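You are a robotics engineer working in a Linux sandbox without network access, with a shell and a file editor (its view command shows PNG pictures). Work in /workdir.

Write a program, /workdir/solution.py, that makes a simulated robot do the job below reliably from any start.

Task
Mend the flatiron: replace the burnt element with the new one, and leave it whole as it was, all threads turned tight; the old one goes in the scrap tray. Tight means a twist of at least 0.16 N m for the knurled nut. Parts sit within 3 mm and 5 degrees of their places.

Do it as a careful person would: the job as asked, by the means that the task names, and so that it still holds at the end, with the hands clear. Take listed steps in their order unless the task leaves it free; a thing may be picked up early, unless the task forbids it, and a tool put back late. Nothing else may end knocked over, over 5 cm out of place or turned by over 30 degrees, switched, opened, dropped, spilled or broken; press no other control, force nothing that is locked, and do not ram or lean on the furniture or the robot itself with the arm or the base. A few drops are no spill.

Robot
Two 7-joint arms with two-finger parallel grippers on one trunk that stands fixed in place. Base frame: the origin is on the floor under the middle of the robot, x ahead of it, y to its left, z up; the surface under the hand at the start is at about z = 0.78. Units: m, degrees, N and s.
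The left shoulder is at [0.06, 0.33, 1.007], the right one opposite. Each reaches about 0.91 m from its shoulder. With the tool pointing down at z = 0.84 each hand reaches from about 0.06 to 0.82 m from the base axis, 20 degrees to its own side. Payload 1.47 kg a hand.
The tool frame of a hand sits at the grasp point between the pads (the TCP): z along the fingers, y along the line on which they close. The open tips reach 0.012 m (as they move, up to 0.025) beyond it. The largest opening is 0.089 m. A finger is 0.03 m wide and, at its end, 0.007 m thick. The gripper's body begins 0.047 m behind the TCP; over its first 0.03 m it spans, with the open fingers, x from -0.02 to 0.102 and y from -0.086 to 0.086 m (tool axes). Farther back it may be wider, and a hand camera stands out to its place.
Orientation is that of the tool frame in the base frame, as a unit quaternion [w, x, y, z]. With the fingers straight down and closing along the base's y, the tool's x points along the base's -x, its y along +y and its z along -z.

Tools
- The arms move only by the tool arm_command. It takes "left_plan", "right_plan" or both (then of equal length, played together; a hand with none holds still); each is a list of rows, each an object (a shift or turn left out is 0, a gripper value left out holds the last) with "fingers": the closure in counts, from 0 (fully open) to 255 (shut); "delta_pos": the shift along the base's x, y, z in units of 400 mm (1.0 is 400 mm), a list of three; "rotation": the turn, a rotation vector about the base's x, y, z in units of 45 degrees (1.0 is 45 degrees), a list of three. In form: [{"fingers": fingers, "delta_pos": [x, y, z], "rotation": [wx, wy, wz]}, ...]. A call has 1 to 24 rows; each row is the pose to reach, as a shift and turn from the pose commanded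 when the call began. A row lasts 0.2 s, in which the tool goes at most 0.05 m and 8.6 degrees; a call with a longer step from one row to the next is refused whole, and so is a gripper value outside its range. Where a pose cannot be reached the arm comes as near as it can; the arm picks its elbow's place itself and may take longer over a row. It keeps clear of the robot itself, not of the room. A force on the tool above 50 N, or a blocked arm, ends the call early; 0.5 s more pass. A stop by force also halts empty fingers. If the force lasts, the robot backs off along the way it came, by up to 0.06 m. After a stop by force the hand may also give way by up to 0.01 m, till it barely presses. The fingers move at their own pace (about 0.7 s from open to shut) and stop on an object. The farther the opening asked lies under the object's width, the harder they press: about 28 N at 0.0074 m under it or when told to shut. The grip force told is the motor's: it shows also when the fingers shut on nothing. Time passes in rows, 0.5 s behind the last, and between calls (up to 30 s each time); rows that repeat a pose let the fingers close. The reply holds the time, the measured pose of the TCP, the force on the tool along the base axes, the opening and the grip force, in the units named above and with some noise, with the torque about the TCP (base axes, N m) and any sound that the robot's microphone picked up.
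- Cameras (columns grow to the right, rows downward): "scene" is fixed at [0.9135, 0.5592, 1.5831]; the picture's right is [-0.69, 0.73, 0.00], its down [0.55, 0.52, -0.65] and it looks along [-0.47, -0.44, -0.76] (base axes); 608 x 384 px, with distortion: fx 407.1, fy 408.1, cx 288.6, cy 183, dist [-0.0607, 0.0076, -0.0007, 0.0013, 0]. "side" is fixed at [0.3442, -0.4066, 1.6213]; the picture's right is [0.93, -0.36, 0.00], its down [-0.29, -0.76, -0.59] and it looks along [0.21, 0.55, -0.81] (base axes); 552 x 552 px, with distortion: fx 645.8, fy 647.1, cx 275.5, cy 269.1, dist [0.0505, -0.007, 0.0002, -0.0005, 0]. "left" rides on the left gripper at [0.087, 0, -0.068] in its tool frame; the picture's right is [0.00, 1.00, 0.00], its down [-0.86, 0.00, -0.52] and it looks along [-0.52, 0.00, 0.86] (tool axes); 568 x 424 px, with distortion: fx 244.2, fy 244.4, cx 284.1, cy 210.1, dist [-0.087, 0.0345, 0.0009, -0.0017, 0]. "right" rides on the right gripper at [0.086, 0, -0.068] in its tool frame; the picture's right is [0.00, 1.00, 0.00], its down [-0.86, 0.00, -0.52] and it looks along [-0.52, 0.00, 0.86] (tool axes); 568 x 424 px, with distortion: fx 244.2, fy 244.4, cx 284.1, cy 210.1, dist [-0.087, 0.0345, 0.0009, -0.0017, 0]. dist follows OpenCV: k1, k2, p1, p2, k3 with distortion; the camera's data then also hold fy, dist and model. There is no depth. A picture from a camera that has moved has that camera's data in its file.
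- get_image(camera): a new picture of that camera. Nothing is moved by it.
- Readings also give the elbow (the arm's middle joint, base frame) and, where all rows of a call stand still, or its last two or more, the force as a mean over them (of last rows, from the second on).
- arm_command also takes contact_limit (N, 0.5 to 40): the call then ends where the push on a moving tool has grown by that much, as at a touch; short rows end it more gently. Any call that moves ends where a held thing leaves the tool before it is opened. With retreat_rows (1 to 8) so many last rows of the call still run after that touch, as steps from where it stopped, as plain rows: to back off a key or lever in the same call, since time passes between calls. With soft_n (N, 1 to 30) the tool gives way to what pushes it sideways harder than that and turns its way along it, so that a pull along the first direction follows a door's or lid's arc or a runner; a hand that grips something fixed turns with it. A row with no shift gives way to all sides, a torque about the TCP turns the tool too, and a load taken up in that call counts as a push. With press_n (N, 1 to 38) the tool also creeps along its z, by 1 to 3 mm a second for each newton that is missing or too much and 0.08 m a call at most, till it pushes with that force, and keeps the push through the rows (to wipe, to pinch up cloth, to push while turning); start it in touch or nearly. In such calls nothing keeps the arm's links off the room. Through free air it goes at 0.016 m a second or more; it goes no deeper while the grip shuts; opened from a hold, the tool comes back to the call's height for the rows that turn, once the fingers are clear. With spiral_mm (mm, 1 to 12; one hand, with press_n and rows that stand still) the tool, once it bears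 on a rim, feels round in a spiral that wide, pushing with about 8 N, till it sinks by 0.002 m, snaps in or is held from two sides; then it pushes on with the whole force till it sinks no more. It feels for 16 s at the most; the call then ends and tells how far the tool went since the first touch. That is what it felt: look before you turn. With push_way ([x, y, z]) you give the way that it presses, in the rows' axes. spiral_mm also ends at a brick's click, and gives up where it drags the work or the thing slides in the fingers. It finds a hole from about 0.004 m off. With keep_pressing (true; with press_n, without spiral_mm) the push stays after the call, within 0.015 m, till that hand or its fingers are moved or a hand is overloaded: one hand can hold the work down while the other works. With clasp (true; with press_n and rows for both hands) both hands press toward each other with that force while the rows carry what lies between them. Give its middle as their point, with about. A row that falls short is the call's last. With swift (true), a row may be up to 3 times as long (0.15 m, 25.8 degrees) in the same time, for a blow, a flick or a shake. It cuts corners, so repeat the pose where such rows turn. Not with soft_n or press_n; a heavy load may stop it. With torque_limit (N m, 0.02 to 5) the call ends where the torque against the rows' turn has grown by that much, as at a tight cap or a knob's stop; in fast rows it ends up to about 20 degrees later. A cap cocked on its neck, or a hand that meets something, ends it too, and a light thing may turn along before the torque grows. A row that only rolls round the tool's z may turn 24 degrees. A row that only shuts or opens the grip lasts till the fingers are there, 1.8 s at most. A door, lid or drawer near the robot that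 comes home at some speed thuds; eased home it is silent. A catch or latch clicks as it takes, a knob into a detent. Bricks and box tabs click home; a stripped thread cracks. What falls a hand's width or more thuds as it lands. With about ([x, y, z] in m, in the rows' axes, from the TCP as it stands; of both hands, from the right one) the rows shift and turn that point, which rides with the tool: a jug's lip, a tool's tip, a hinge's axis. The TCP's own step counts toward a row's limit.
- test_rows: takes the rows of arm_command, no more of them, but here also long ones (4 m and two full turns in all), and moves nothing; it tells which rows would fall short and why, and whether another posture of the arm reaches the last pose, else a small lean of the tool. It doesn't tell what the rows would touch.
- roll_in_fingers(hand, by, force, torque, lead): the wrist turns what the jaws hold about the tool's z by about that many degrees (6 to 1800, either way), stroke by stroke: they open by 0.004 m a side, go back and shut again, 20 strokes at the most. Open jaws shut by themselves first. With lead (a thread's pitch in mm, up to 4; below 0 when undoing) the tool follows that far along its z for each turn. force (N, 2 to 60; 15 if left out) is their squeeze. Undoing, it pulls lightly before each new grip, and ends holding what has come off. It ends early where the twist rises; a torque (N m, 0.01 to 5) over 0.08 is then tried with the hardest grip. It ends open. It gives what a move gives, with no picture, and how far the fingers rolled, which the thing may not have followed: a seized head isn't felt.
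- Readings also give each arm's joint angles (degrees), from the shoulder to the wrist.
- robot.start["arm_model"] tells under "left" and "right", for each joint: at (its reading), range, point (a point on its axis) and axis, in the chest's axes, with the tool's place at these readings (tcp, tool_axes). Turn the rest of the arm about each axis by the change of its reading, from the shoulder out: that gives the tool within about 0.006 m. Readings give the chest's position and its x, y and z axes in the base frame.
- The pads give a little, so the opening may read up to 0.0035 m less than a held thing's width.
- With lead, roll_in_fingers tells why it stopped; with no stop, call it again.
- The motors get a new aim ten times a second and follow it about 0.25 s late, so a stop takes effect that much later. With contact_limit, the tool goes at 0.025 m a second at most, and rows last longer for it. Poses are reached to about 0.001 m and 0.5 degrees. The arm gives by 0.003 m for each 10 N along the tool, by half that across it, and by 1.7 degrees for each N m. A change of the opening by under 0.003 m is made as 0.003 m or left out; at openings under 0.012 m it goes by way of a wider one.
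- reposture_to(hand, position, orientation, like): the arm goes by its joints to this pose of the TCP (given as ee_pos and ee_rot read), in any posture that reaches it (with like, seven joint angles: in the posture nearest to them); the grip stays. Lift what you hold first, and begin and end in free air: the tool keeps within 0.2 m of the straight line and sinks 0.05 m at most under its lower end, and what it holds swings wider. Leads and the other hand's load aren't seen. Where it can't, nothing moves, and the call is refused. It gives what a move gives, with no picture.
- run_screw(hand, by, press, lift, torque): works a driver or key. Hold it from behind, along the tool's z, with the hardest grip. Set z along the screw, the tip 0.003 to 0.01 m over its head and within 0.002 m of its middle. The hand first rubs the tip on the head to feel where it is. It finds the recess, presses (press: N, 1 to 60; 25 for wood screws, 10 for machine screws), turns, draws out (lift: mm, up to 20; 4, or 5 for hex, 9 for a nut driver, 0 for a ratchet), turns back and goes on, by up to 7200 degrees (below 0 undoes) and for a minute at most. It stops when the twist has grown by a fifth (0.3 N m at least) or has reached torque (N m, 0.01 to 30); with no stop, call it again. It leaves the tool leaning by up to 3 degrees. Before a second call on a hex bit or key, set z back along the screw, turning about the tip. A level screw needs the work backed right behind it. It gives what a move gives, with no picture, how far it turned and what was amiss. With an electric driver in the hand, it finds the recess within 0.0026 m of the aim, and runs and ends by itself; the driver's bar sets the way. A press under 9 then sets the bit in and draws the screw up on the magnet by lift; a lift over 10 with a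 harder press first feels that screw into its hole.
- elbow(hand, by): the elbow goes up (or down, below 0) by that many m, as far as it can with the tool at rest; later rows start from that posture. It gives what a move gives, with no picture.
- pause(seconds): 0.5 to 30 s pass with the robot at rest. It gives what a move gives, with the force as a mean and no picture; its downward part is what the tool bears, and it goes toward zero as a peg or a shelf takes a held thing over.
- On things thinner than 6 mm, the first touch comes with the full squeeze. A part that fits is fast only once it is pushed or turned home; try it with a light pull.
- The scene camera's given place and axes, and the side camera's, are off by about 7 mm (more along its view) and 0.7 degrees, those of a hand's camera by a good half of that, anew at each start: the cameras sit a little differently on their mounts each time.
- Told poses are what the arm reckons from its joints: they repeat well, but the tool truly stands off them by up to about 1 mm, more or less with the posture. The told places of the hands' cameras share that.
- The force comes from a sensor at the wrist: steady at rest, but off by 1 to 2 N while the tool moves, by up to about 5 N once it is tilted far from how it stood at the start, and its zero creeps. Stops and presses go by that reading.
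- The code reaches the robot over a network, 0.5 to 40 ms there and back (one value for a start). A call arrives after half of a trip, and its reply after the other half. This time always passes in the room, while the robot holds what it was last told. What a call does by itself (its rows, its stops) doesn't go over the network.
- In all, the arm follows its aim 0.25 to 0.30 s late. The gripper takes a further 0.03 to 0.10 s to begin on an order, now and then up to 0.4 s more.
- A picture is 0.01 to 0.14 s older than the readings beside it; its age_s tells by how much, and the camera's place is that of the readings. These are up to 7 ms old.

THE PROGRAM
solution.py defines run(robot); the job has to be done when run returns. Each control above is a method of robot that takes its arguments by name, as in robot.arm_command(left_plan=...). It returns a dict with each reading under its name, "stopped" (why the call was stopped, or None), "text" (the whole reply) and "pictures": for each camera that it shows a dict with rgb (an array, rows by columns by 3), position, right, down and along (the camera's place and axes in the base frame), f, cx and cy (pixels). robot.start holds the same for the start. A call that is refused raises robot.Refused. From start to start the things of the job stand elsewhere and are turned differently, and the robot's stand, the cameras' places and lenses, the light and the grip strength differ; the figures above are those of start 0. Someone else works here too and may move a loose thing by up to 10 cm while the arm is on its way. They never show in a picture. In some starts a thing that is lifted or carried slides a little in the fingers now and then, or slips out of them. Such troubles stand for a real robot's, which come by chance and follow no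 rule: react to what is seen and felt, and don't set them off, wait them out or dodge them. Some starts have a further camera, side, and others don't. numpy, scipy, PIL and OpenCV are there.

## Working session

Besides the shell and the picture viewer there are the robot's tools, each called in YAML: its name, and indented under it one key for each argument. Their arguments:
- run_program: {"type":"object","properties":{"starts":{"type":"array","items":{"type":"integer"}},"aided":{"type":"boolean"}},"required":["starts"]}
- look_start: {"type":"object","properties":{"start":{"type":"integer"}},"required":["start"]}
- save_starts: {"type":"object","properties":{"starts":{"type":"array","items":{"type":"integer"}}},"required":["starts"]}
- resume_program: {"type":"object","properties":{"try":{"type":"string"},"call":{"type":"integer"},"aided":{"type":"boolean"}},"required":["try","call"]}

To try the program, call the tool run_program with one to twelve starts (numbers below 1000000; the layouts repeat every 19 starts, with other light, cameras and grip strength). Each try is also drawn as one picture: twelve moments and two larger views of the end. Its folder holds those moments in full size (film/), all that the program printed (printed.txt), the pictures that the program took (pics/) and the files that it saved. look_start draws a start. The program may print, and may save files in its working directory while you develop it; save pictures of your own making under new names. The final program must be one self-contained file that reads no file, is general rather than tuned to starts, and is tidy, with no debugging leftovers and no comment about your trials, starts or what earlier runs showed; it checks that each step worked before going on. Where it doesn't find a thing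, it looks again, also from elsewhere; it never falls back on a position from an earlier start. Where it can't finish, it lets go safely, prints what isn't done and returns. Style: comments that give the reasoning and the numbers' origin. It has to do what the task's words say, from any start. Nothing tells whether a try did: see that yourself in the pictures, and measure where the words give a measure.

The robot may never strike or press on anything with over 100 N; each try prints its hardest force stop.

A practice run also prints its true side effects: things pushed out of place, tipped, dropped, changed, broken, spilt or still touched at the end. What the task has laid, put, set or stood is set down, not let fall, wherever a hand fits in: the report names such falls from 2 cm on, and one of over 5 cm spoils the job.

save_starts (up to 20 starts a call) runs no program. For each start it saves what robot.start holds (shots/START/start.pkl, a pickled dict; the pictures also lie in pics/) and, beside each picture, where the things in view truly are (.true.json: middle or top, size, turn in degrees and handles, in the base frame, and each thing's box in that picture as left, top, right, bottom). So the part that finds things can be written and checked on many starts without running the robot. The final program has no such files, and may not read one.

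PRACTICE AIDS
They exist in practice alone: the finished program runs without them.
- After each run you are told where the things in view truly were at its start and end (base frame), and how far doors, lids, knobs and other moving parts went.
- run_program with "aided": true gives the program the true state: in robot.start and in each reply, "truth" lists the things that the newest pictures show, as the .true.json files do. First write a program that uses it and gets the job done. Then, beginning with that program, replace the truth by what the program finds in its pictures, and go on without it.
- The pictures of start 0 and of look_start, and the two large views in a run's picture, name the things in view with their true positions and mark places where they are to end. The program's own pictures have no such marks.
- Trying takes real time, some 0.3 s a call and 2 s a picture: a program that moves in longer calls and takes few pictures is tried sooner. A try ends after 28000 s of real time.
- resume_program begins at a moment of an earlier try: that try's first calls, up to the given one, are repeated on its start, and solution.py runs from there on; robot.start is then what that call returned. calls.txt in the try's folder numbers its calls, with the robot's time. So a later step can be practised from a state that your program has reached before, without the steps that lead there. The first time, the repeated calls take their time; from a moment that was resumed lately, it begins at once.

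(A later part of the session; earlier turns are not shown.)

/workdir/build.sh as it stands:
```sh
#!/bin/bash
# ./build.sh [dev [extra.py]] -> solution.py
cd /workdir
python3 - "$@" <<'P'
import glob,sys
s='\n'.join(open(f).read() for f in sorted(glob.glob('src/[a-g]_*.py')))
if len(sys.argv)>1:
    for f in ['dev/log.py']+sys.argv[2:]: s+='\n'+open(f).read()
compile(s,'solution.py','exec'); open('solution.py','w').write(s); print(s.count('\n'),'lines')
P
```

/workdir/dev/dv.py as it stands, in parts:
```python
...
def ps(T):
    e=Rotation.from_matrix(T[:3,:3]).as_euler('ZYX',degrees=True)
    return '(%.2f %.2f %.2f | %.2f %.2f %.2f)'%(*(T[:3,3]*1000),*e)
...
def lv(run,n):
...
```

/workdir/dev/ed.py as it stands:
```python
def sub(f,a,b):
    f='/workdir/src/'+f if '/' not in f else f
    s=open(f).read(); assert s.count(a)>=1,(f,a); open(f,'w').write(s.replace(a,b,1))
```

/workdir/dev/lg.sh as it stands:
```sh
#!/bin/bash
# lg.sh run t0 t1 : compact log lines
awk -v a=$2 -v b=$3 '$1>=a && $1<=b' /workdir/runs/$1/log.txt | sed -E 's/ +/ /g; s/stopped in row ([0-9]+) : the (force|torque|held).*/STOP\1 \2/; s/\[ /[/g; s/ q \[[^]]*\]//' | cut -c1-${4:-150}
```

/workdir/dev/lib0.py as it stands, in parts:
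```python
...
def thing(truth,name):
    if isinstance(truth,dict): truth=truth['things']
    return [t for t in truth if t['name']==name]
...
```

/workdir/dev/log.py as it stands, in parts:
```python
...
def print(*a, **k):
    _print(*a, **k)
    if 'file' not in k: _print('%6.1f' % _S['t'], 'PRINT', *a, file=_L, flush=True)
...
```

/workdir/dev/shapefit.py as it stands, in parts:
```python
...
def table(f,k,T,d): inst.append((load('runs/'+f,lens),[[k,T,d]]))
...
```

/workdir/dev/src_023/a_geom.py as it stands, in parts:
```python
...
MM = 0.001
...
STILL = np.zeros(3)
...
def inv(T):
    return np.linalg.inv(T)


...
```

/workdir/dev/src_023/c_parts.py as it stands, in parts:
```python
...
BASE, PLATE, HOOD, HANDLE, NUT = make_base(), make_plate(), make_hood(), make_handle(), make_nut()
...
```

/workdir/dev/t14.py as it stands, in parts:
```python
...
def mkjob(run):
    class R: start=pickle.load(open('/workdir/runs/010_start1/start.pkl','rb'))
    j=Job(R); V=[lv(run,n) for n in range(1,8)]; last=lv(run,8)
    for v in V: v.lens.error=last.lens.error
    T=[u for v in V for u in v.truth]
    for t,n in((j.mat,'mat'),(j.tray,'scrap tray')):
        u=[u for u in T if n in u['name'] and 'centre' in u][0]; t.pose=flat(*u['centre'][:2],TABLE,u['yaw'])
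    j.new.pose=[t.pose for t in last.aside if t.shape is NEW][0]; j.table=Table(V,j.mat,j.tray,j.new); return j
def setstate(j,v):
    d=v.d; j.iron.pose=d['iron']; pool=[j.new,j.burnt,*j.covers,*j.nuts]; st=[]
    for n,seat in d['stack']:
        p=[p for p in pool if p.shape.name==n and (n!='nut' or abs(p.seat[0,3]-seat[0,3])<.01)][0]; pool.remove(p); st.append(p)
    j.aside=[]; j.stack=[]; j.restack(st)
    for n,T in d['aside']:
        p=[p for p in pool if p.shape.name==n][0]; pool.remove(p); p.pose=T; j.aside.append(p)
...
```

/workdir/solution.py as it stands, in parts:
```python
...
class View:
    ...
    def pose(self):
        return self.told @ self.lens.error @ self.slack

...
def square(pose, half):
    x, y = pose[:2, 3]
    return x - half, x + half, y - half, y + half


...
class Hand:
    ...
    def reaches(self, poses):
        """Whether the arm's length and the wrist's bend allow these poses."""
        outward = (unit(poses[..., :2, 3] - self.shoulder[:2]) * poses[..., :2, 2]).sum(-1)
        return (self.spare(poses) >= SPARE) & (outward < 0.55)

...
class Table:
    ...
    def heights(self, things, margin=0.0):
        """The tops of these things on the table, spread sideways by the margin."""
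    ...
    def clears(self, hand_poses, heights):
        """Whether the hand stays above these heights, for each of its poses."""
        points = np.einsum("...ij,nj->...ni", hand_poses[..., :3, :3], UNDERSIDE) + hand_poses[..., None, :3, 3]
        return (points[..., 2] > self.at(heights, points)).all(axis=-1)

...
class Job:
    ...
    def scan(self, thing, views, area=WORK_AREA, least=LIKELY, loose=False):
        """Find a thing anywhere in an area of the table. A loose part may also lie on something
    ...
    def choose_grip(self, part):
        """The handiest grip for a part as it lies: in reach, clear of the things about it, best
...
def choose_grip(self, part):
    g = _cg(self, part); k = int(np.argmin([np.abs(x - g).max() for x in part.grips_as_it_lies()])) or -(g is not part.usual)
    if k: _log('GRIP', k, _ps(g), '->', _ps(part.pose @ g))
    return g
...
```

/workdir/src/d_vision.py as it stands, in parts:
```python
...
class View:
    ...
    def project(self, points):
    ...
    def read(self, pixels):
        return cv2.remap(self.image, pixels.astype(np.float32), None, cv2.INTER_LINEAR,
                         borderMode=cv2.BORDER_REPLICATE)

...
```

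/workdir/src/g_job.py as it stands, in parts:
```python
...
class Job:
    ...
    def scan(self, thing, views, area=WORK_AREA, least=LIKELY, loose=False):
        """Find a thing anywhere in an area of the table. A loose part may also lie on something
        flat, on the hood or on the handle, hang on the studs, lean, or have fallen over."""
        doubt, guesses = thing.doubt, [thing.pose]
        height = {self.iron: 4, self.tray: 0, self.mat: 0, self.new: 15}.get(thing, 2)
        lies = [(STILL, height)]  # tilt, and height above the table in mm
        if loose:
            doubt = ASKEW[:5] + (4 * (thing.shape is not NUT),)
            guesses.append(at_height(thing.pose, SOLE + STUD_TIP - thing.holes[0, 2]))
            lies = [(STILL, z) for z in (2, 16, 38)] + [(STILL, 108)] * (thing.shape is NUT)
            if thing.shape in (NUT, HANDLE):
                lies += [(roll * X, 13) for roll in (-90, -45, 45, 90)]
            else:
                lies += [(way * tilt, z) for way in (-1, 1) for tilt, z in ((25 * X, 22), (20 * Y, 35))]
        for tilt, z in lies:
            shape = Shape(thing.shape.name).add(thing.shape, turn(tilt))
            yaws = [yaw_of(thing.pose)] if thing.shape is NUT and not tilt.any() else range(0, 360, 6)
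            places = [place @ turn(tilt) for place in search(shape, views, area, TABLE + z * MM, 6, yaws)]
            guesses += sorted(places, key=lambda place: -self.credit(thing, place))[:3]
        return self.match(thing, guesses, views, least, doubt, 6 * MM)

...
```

```bash
cd /workdir; rm -rf dev/src_028; cp -r src dev/src_028; grep -A6 -B3 "PRINT nut" runs/028_start3018/log.txt | grep -v "RELEASE" | cut -c1-175 | grep "PRINT\|left the\|FIT" ; grep -A30 "PRINT nut" runs/028_start3018/log.txt | grep "FIT nut" | cut -c1-170; echo; awk '/SCENARIO/{n++} n>=3' runs/025_start1034/log.txt | grep "PRINT\|GRIP\|FIT nut\|STOP\|stopped\|op 0.0" | cut -c1-200 | tail -42
```

```text
 697.5 PRINT nut: the fingers did not get round it
 746.4 PRINT nut: it slipped out of the fingers
 797.0          . (680.9 32.8 829.5 | -165.6 -0.0 0.1) lag [ 0.4  0.2 -8. ] F [-0.4 -0.1 -0.1] tz 0.0 op 0.0 21.6 q [  20   11 -136] stopped in row 6 : the held thing left the
 797.0 PRINT nut: it slipped out of the fingers
 713.2        FIT nut [53, 54, 55] g26 score 0.76 tone 0.86 seen 263 (680.6 35.3 781.2 | -30.4 -0.8 0.7) ERR [ 0.5 -0.7  1.2] yaw -129.4 tilt 0
 713.2        FIT nut [53, 54, 55] g1 score 0.75 tone 0.86 seen 262 (680.8 35.4 780.0 | -30.4 0.0 0.0) ERR [ 0.8 -0.6  0. ] yaw -129.4 tilt 0
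 762.6        FIT nut [57, 58, 59] g26 score 0.74 tone 0.83 seen 262 (680.4 33.0 781.3 | -30.5 -0.6 3.0) ERR [ 0.2 -0.3  1.3] yaw -126.5 tilt 0
 762.6        FIT nut [57, 58, 59] g1 score 0.74 tone 0.83 seen 260 (680.5 32.6 780.0 | -30.5 0.0 0.0) ERR [ 0.5 -0.4  0. ] yaw -126.5 tilt 0
 812.6        FIT nut [61, 62, 63] g26 score 0.77 tone 0.80 seen 262 (680.5 31.5 781.4 | -30.6 -0.8 0.7) ERR [ 0.4 -0.5  1.3] yaw -123.6 tilt 0
 812.6        FIT nut [61, 62, 63] g1 score 0.76 tone 0.80 seen 263 (680.8 31.5 780.0 | -30.6 0.0 0.0) ERR [ 0.8 -0.5  0. ] yaw -123.6 tilt 0
```

```bash
cd /workdir && dev/lg.sh 028_start3018 713 850 160 | grep -v "RELEASE\|look\|=>" | awk 'NR<75'; echo; grep "PRINT\|GRIP\|FIT nut" runs/025_start1034/log.txt | cut -c1-190 | tail -30
```

```text
 713.2 . (582.5 5.9 990.0 | 97.9 -0.1 0.1) lag [-0. 0.1 0. ] F [0.1 0.2 0.2] tz 0.0 op 55.1 0.0 
 713.2 FIT nut [53, 54, 55] g26 score 0.76 tone 0.86 seen 263 (680.6 35.3 781.2 | -30.4 -0.8 0.7) ERR [0.5 -0.7 1.2] yaw -129.4 tilt 0
 713.2 FIT nut [53, 54, 55] g1 score 0.75 tone 0.86 seen 262 (680.8 35.4 780.0 | -30.4 0.0 0.0) ERR [0.8 -0.6 0. ] yaw -129.4 tilt 0
 713.2 FIND iron
 729.5 . (503.5 152.6 985.3 | -97.4 0.1 0.1) lag [0.4 0.5 0.3] F [0. -0.2 0.3] tz 0.01 op 55.1 0.0 
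 730.6 . (503.1 151.7 950.3 | -97.3 0.2 -0.0) lag [-0. -0.4 0.3] F [0.1 0.1 0.2] tz 0.01 op 55.1 0.2 
 731.6 . (503.1 151.7 950.5 | -97.3 0.2 0.1) lag [-0. -0.4 0.5] F [0. 0.1 0.1] tz 0.0 op 55.1 0.0 
 731.6 FIT iron [56] g1 score 0.66 tone 0.49 seen 385 (503.4 152.0 783.5 | -97.5 0.0 0.0) ERR [0.2 0.6 -0.5] yaw -0.5 tilt 0
 731.6 PICK nut
 731.6 GRIP 16 (0.0 0.0 27.5 | -135.0 0.0 0.0) -> (680.8 35.4 807.5 | -165.4 0.0 0.0)
 733.4 . (503.4 152.0 985.7 | -97.4 0.1 0.1) lag [0.3 -0.1 0.7] F [-0.2 0.2 -0.2] tz 0.0 op 55.1 0.0 
 735.4 . (666.5 42.2 985.2 | -165.4 -0.2 -0.0) lag [0.1 -0.1 0.2] F [0. -0.1 -0.2] tz 0.0 op 55.1 0.1 
 736.6 . (677.1 37.3 949.4 | -165.3 -0.2 -0.0) lag [-0.1 0.2 -0.6] F [-0.2 0. -0.4] tz 0.0 op 55.1 0.1 
 736.6 GRASP nut
 741.9 . (680.4 35.9 832.5 | -165.2 -0.2 -0.0) lag [0.2 0.2 0.4] F [0.2 0.1 0.2] tz 0.01 op 55.1 0.0 
 743.6 . (680.9 35.2 807.7 | -165.2 -0.2 -0.0) lag [0.1 -0.2 0.2] F [-0.1 0.1 0.3] tz 0.01 op 55.1 0.1 
 745.0 . (681.0 35.3 807.9 | -165.5 -0.1 -0.0) lag [0.2 -0.1 0.4] F [-0.1 0.1 0.1] tz 0.0 op 26.0 27.7 
 746.4 . (680.7 35.5 830.3 | -165.5 -0.1 -0.0) lag [-0.1 0.1 -7.2] F [-0.1 -0.1 0.1] tz 0.0 op 0.0 21.5 STOP6 held
 746.4 PRINT nut: it slipped out of the fingers
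 747.8 . (680.9 35.6 829.9 | -165.5 -0.2 -0.0) lag [0.2 0.1 -0.4] F [-0.1 -0.1 0. ] tz 0.0 op 55.1 0.0 
 748.8 . (681.0 35.1 860.5 | -165.6 -0.1 -0.0) lag [0.3 -0.4 0.2] F [-0.2 0. -0.1] tz 0.0 op 55.1 0.0 
 750.3 . (676.8 37.2 950.0 | -165.6 -0.1 -0.0) lag [-0.3 -0. -0. ] F [0.1 0.1 0. ] tz 0.0 op 55.1 0.1 
 750.3 HUNT nut
 751.4 . (666.4 42.2 985.0 | -165.6 -0.1 0.1) lag [0.2 -0.2 -0. ] F [-0.3 0.1 0.1] tz 0.01 op 55.1 0.1 
 753.2 . (582.5 35.7 990.4 | -109.4 0.2 -0.0) lag [-0. 0.2 0.4] F [-0.1 -0.1 -0.1] tz 0.01 op 55.1 0.0 
 754.2 . (582.7 35.5 990.3 | -109.5 0.2 -0.0) lag [0.2 0. 0.3] F [0.1 -0.1 0.1] tz 0.01 op 55.1 0.1 
 757.5 . (582.8 36.1 990.2 | 10.6 0.0 -0.1) lag [0.3 0.6 0.2] F [0. -0.3 0. ] tz 0.0 op 55.1 0.0 
 758.5 . (582.5 35.8 990.3 | 10.6 0.0 -0.1) lag [-0. 0.3 0.3] F [-0.1 -0.3 0.1] tz 0.01 op 55.1 0.0 
 761.6 . (582.5 35.5 989.9 | 130.8 -0.1 0.0) lag [-0. 0. -0.1] F [0. 0. 0.] tz 0.01 op 55.1 0.0 
 762.6 . (582.5 35.6 989.8 | 130.7 -0.1 0.0) lag [-0. 0.1 -0.2] F [0. 0. -0.1] tz 0.01 op 55.1 0.0 
 762.6 FIT nut [57, 58, 59] g26 score 0.74 tone 0.83 seen 262 (680.4 33.0 781.3 | -30.5 -0.6 3.0) ERR [0.2 -0.3 1.3] yaw -126.5 tilt 0
 762.6 FIT nut [57, 58, 59] g1 score 0.74 tone 0.83 seen 260 (680.5 32.6 780.0 | -30.5 0.0 0.0) ERR [0.5 -0.4 0. ] yaw -126.5 tilt 0
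 762.6 FIND iron
 780.1 . (503.6 152.4 985.4 | -97.5 -0.2 -0.2) lag [0.2 0.4 0.4] F [0. -0.1 -0.1] tz 0.0 op 55.1 0.0 
 781.2 . (503.4 152.5 950.1 | -97.5 -0.1 -0.1) lag [-0. 0.5 0.1] F [0. -0.1 -0.2] tz 0.01 op 55.1 0.1 
 782.2 . (503.5 152.6 950.4 | -97.5 -0.2 -0.2) lag [0.1 0.6 0.4] F [0.1 -0.1 -0.2] tz 0.0 op 55.1 0.1 
 782.2 FIT iron [60] g1 score 0.65 tone 0.59 seen 384 (503.5 152.1 783.6 | -97.5 0.0 0.0) ERR [0.2 0.7 -0.4] yaw -0.5 tilt 0
 782.2 PICK nut
 782.2 GRIP 16 (0.0 0.0 27.5 | -135.0 0.0 0.0) -> (680.5 32.6 807.5 | -165.5 0.0 0.0)
 783.7 . (503.7 152.2 985.4 | -97.5 -0.2 0.0) lag [0.3 0.2 0.4] F [-0.3 -0.1 0.2] tz 0.0 op 55.1 0.0 
 785.7 . (664.3 40.1 985.3 | -165.4 -0.1 0.2) lag [0. -0.3 0.3] F [-0.3 0. 0. ] tz 0.0 op 55.1 0.0 
 786.8 . (675.4 35.6 949.6 | -165.3 -0.0 0.1) lag [0.3 0.4 -0.4] F [0. 0.2 0.2] tz 0.01 op 55.1 0.1 
 786.8 GRASP nut
 792.2 . (680.6 33.0 837.8 | -165.6 -0.1 0.1) lag [0.1 0.4 0.3] F [-0.3 -0.2 0.1] tz 0.01 op 55.1 0.1 
 794.3 . (680.5 32.9 807.1 | -165.6 -0.0 0.1) lag [-0. 0.3 -0.4] F [0.1 0.1 -0.1] tz 0.01 op 55.1 0.1 
 795.6 . (680.5 32.9 807.2 | -165.6 0.0 -0.0) lag [-0. 0.3 -0.3] F [0.2 0.2 0. ] tz 0.01 op 25.5 27.7 
 797.0 . (680.9 32.8 829.5 | -165.6 -0.0 0.1) lag [0.4 0.2 -8. ] F [-0.4 -0.1 -0.1] tz 0.0 op 0.0 21.6 STOP6 held
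 797.0 PRINT nut: it slipped out of the fingers
 798.4 . (680.6 32.4 829.1 | -165.8 -0.1 0.1) lag [-0.3 -0.4 -0.4] F [-0.1 0. -0.4] tz 0.0 op 55.1 0.1 
 799.5 . (680.9 32.2 859.7 | -165.8 -0.1 0.1) lag [0. -0.6 0.2] F [0.1 -0.1 -0.4] tz 0.0 op 55.1 0.1 
 800.9 . (675.4 35.2 950.6 | -165.8 -0.1 0.1) lag [-0.1 -0.2 0.6] F [0. 0.1 -0.1] tz 0.01 op 55.1 0.1 
 800.9 HUNT nut
 802.0 . (664.5 40.6 985.0 | -165.8 -0.1 0.1) lag [-0.2 0. -0. ] F [0.1 0.1 -0.3] tz 0.0 op 55.1 0.0 
 803.4 . (582.8 32.8 989.7 | -169.6 -0.1 0.1) lag [0.3 0.1 -0.3] F [0.1 0. -0.3] tz 0.01 op 55.1 0.1 
 804.4 . (582.3 32.8 990.1 | -169.7 -0.1 0.1) lag [-0.2 0.1 0.1] F [-0.2 0. 0.1] tz 0.0 op 55.1 0.0 
 807.5 . (582.1 32.4 990.0 | -49.5 -0.0 -0.1) lag [-0.4 -0.3 0. ] F [-0.2 0.1 0.1] tz 0.0 op 55.1 0.0 
 808.5 . (582.2 32.7 990.0 | -49.5 -0.0 -0.1) lag [-0.3 -0. 0. ] F [-0.2 0.2 0. ] tz 0.0 op 55.1 0.2 
 811.6 . (582.7 33.2 990.2 | 70.3 0.2 0.3) lag [0.2 0.5 0.2] F [-0.1 -0.2 0.1] tz 0.0 op 55.1 0.0 
 812.6 . (582.8 33.3 990.1 | 70.3 0.2 0.3) lag [0.3 0.6 0.1] F [-0.1 -0.3 0. ] tz 0.0 op 55.1 0.0 
 812.6 FIT nut [61, 62, 63] g26 score 0.77 tone 0.80 seen 262 (680.5 31.5 781.4 | -30.6 -0.8 0.7) ERR [0.4 -0.5 1.3] yaw -123.6 tilt 0
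 812.6 FIT nut [61, 62, 63] g1 score 0.76 tone 0.80 seen 263 (680.8 31.5 780.0 | -30.6 0.0 0.0) ERR [0.8 -0.5 0. ] yaw -123.6 tilt 0
 812.6 FIND iron
 826.6 . (503.5 152.2 984.8 | -97.5 0.0 0.0) lag [0. 0.1 -0.2] F [0. 0. 0.] tz 0.01 op 55.1 0.1 
 827.7 . (503.7 152.2 950.2 | -97.4 0.2 -0.0) lag [0.2 0.1 0.2] F [0.1 -0.1 0.2] tz 0.0 op 55.1 0.0 
 828.7 . (503.7 152.2 950.2 | -97.4 0.0 0.0) lag [0.2 0.1 0.2] F [0. 0. 0.3] tz 0.01 op 55.1 0.0 
 828.7 FIT iron [64] g1 score 0.64 tone 0.51 seen 384 (503.3 152.1 783.6 | -97.5 0.0 0.0) ERR [0. 0.7 -0.4] yaw -0.5 tilt 0
 828.7 PICK nut
 828.7 GRIP 16 (0.0 0.0 27.5 | -135.0 0.0 0.0) -> (680.8 31.5 807.5 | -165.6 0.0 0.0)
 830.2 . (503.4 152.4 985.5 | -97.5 0.0 0.0) lag [-0.1 0.3 0.5] F [-0.3 0.2 -0.1] tz 0.01 op 55.1 0.2 
 832.2 . (664.7 39.4 985.2 | -165.7 0.0 0.0) lag [0.1 0.1 0.2] F [-0.4 0.3 0.7] tz 0.0 op 55.1 0.1 
 833.4 . (675.5 34.4 949.9 | -165.5 -0.1 -0.1) lag [0.1 0.3 -0.1] F [-0.1 -0.2 0.1] tz 0.0 op 55.1 0.1 
 833.4 GRASP nut
 838.7 . (680.5 31.6 837.9 | -165.4 0.0 -0.1) lag [-0.3 0.1 0.4] F [0. -0.3 0.5] tz 0.0 op 55.1 0.0 
 840.8 . (680.6 31.5 807.4 | -165.4 0.0 -0.1) lag [-0.2 0. -0.1] F [0. -0.2 0.3] tz 0.0 op 55.1 0.0 

 168.1      FIT nut [10, 11, 12] g26 score 0.41 tone 0.60 seen 143 (642.4 447.7 786.6 | 16.7 -0.5 -77.2) ERR [-22.3 172.3 -74.1] yaw 41.4 tilt 0
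 186.7      FIT nut [10, 11, 12, 13, 14] g26 score 0.65 tone 0.46 seen 143 (677.5 550.3 788.6 | 23.9 6.0 -45.6) ERR [ 13.2 273.4 -69.2] yaw 51.4 tilt 0
 186.7      GRIP -1 (-1.5 -10.5 16.2 | 81.6 -45.9 -0.0) -> (676.2 554.4 807.5 | 108.0 0.0 0.0)
 229.9 PRINT nut: the fingers did not get round it
 246.8      FIT nut [15, 16, 17] g26 score 0.46 tone 0.43 seen 185 (654.2 563.9 784.3 | 12.7 0.5 86.2) ERR [ -7.5 277.1 -77.3] yaw 37.2 tilt 0
 265.6      FIT nut [15, 16, 17, 18, 19] g26 score 0.47 tone 0.61 seen 125 (634.1 288.3 884.8 | 26.1 7.2 -5.5) ERR [-28.5   8.2  28.7] yaw 51.4 tilt 0
 265.6      GRIP 5 (0.0 0.0 27.5 | 60.0 0.0 0.0) -> (636.0 292.2 912.0 | 86.7 8.3 3.6)
 297.9 PRINT nut: the fingers did not get round it
 327.9      FIT nut [20, 21, 22, 23, 24] g26 score 0.40 tone 0.52 seen 296 (635.0 446.7 794.7 | 158.7 2.6 44.8) ERR [-26.7 169.7 -63.1] yaw -177.4 tilt 0
 327.9      GRIP -1 (-0.6 9.9 16.0 | -86.3 -44.9 -0.0) -> (636.3 450.7 813.1 | 71.3 0.0 0.0)
 372.9 PRINT nut: the fingers did not get round it
 401.5      FIT nut [25, 26, 27, 28, 29] g26 score 0.53 tone 0.46 seen 146 (671.4 545.1 785.9 | 18.4 6.3 -84.3) ERR [  6.6 269.7 -75.5] yaw 49.1 tilt 0
 401.5      GRIP 2 (-2.3 -20.8 8.1 | -96.4 84.3 -0.0) -> (669.6 550.7 807.5 | -72.3 0.0 0.0)
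 439.2 PRINT nut: the fingers did not get round it
 463.5      FIT nut [30, 31, 32, 33, 34] g26 score 0.89 tone 0.50 seen 20 (737.9 82.2 791.5 | 78.1 -0.1 -46.9) ERR [ 98.6 -76.9 -98.4] yaw 177.0 tilt 0
 463.5      GRIP 6 (0.0 -7.2 21.6 | -89.9 31.9 -0.0) -> (727.3 84.4 811.5 | -11.9 -15.0 -0.0)
 504.8 PRINT nut: the fingers did not get round it
 534.9      FIT nut [35, 36, 37, 38, 39] g26 score 0.39 tone 0.46 seen 155 (671.5 551.7 794.4 | 78.3 7.7 5.1) ERR [  9.2 271.4 -61.7] yaw 103.0 tilt 0
 534.9      GRIP 69 (-3.2 5.6 29.5 | -60.0 -15.0 -0.0) -> (668.8 553.1 824.4 | 18.8 -6.7 -4.2)
 575.5 PRINT nut: the fingers did not get round it
 603.3      FIT nut [40, 41, 42, 43, 44] g26 score 0.44 tone 0.49 seen 335 (640.2 463.2 789.9 | 21.7 -6.0 60.4) ERR [-21.2 177.2 -69.2] yaw 50.2 tilt 0
 603.3      GRIP -1 (1.5 12.7 13.2 | -96.9 -60.6 0.0) -> (641.8 458.2 807.5 | -71.7 0.0 0.0)
 640.3 PRINT nut: the fingers did not get round it
 664.5      FIT nut [45, 46, 47, 48, 49] g26 score 0.46 tone 0.53 seen 259 (639.2 464.0 791.0 | 20.2 -6.3 78.9) ERR [-21.9 177.4 -69.9] yaw 50.4 tilt 0
 664.5      GRIP 2 (1.7 15.0 8.9 | 83.5 79.0 -0.0) -> (641.1 458.4 807.5 | 108.9 0.0 0.0)
 705.0 PRINT nut: the fingers did not get round it
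 733.9      FIT nut [50, 51, 52, 53, 54] g26 score 0.44 tone 0.55 seen 154 (704.1 487.1 786.6 | 17.4 -0.4 97.5) ERR [ 42.9 200.5 -76.2] yaw 42.9 tilt 0
 733.9      GRIP -1 (0.2 21.5 3.2 | 89.6 -82.5 -180.0) -> (705.9 481.5 807.5 | -72.6 0.0 0.0)
 773.2 PRINT nut: the fingers did not get round it
 773.2 PRINT Stopped: the nut could not be put in its place. Not done: taking off the nut, taking off the nut, taking off the handle, taking off the hood, taking off the pressure plate, scra
```

```bash
cd /workdir && python3 - <<'P'
import sys; sys.path.insert(0,'dev')
from ed import sub
f='src/g_job.py'
sub(f,"lies = [(STILL, z) for z in (2, 16, 38)] + [(STILL, 108)] * (thing.shape is NUT)","lies = [(STILL, z) for z in (2, 16, 38) + (76, 108) * (thing.shape is NUT)]")
sub(f,"flat, on the hood or on the handle, hang on the studs, lean, or have fallen over.","flat, on the hood, on the handle's socket or bar, hang on the studs, lean, or have fallen over.")
P
N=3 python3 dev/t14.py nut 025_start1034; python3 - <<'P'
exec(open('/workdir/dev/dv.py').read())
V=[lv('025_start1034',n) for n in (10,11,12)]
u=[u for u in V[0].truth if 'nut' in u['name']]; print(u)
ims=[]
for v in V:
    c=v.project(np.array([0.6647,0.2754,0.862])).astype(int); im=np.pad(v.image.astype(np.uint8),((60,60),(60,60),(0,0)))[c[1]:c[1]+120,c[0]:c[0]+120,::-1]; ims.append(cv2.resize(im,None,fx=4,fy=4,interpolation=cv2.INTER_CUBIC))
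cv2.imwrite('/workdir/v/a.png',np.hstack(ims))
P
```

```text
start1034 nut 10 s 0.71 t 0.59 n 241 tilt 1 [-0.9 -0.1  0.8] tilt 0 cpu 6
start1034 nut 15 s 0.46 t 0.43 n 185 tilt 86 [ -7.5 277.1 -77.3] tilt 0 cpu 9
[{'name': 'knurled nut', 'centre': [0.663, 0.281, 0.862], 'size': [0.026, 0.025, 0.012], 'yaw': -25.0, 'tilt': 0, 'foot_top_z': [0.856, 0.868]}, {'name': 'knurled nut', 'centre': [0.635, 0.16, 0.894], 'size': [0.026, 0.025, 0.012], 'yaw': -99.0, 'tilt': 0, 'foot_top_z': [0.888, 0.9]}]
```

View /workdir/v/a.png

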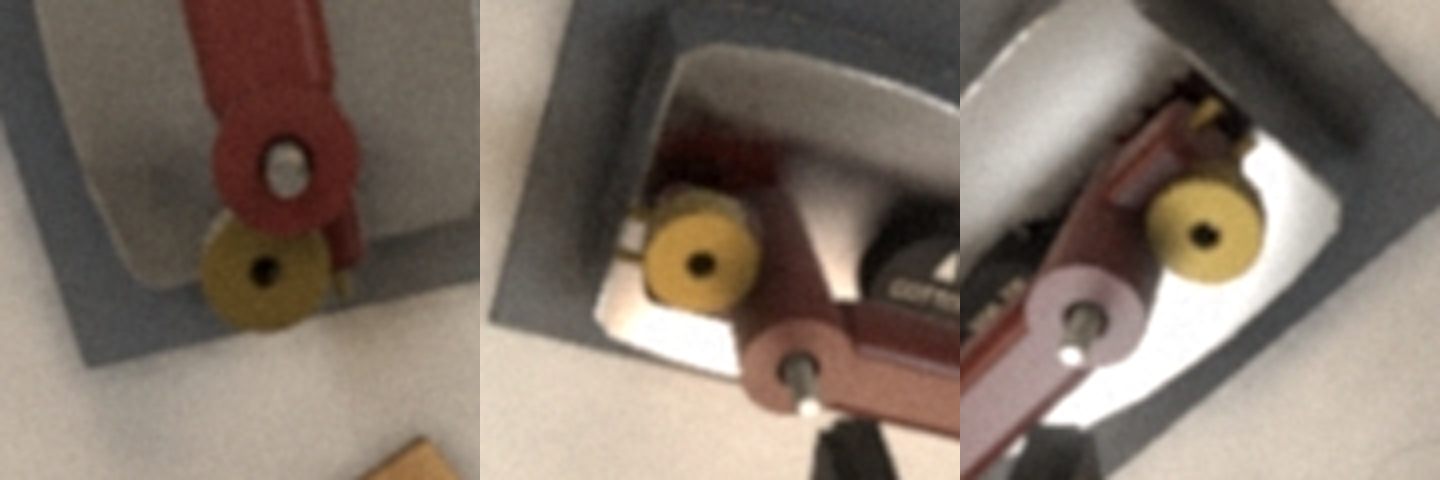

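```bash
cd /workdir && python3 - <<'P'
import sys; sys.argv=['x']
exec(open('/workdir/dev/t14.py').read().split("if __name__")[0])
run='025_start1034'; j=mkjob(run); views=[lv(run,n) for n in (10,11,12)]
for v in views: v.lens=views[0].lens
setstate(j,views[0]); t=[p for p in j.aside if p.shape is NUT][0]
print(j.scan(t,views,square(t.pose,.14),0.5,True), ps(inv(j.iron.pose)@t.pose))
g=j.choose_grip(t); P=t.pose@g; print(ps(g), ps(inv(j.iron.pose)@P), j.table.clears(P,j.table.heights([j.iron],2.5*MM)), j.hand.reaches(P))
P
./build.sh; sed -n 1,90p src/a_geom.py; awk 'length>120' solution.py | wc -l; python3 -m pyflakes solution.py 2>&1 | head
```

```text
True (-74.30 8.60 72.81 | -108.16 -0.07 -1.49)
(-0.00 -13.47 29.50 | -90.00 15.00 0.00) (-86.36 12.59 102.64 | 161.85 13.51 0.07) True True
1638 lines
"""Mend the flatiron: strip it down, swap the element and build it up again.

The left hand does the work and its camera does the measuring. Every part has a small
edge model, which is fitted to the pictures before each grip, and again in the hand
before the part goes over the studs. Lengths are in m and angles in degrees; a pose is
a 4 x 4 matrix.
"""
from contextlib import suppress
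from functools import partial
from itertools import cycle

import cv2
import numpy as np
from scipy.spatial import ConvexHull, HalfspaceIntersection
from scipy.spatial.transform import Rotation

MM = 0.001
X, Y, Z = np.eye(3)
STILL = np.zeros(3)


# ---------------------------------------------------------------- poses

def shift(*offset):
    T = np.eye(4)
    T[:3, 3] = np.ravel(offset)
    return T


def turn(rotvec):
    T = np.eye(4)
    T[:3, :3] = cv2.Rodrigues(np.radians(np.asarray(rotvec, float)))[0]
    return T


def flat(x, y, z, yaw):
    return shift(x, y, z) @ turn(yaw * Z)


def turn_of(T):
    return shift(-T[:3, 3]) @ T


def inv(T):
    return np.linalg.inv(T)


def carry(T, points):
    return np.asarray(points) @ T[:3, :3].T + T[:3, 3]


def norm(v):
    return np.linalg.norm(v, axis=-1)


def unit(v):
    return v / np.maximum(norm(v), 1e-12)[..., None]


def wrap(angle):
    return (angle + 180) % 360 - 180


def yaw_of(T):
    return np.degrees(np.arctan2(T[1, 0] - T[0, 1], T[0, 0] + T[1, 1]))


def tilt_of(T):
    return np.degrees(np.arccos(np.clip(T[2, 2], -1, 1)))


def step_between(A, B):
    """The shift and the turn (base axes, about A's origin) that take pose A to pose B."""
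    spin = Rotation.from_matrix(B[:3, :3] @ A[:3, :3].T).as_rotvec(degrees=True)
    return B[:3, 3] - A[:3, 3], spin


def at_height(T, z):
    return shift(0, 0, z - T[2, 3]) @ T


def stepped(T, offset, spin=STILL):
    """T shifted and turned along the base's axes, about its own origin."""
    return shift(T[:3, 3] + offset) @ turn(spin) @ shift(-T[:3, 3]) @ T

0
python3.13: No module named pyflakes
```

```bash
cd /workdir && ./build.sh && cp solution.py dev/solution_029.py && rm -rf dev/src_029 && cp -r src dev/src_029 && grep -n "open(\|pickle\|truth\|_log" solution.py
```

```text
1638 lines
```

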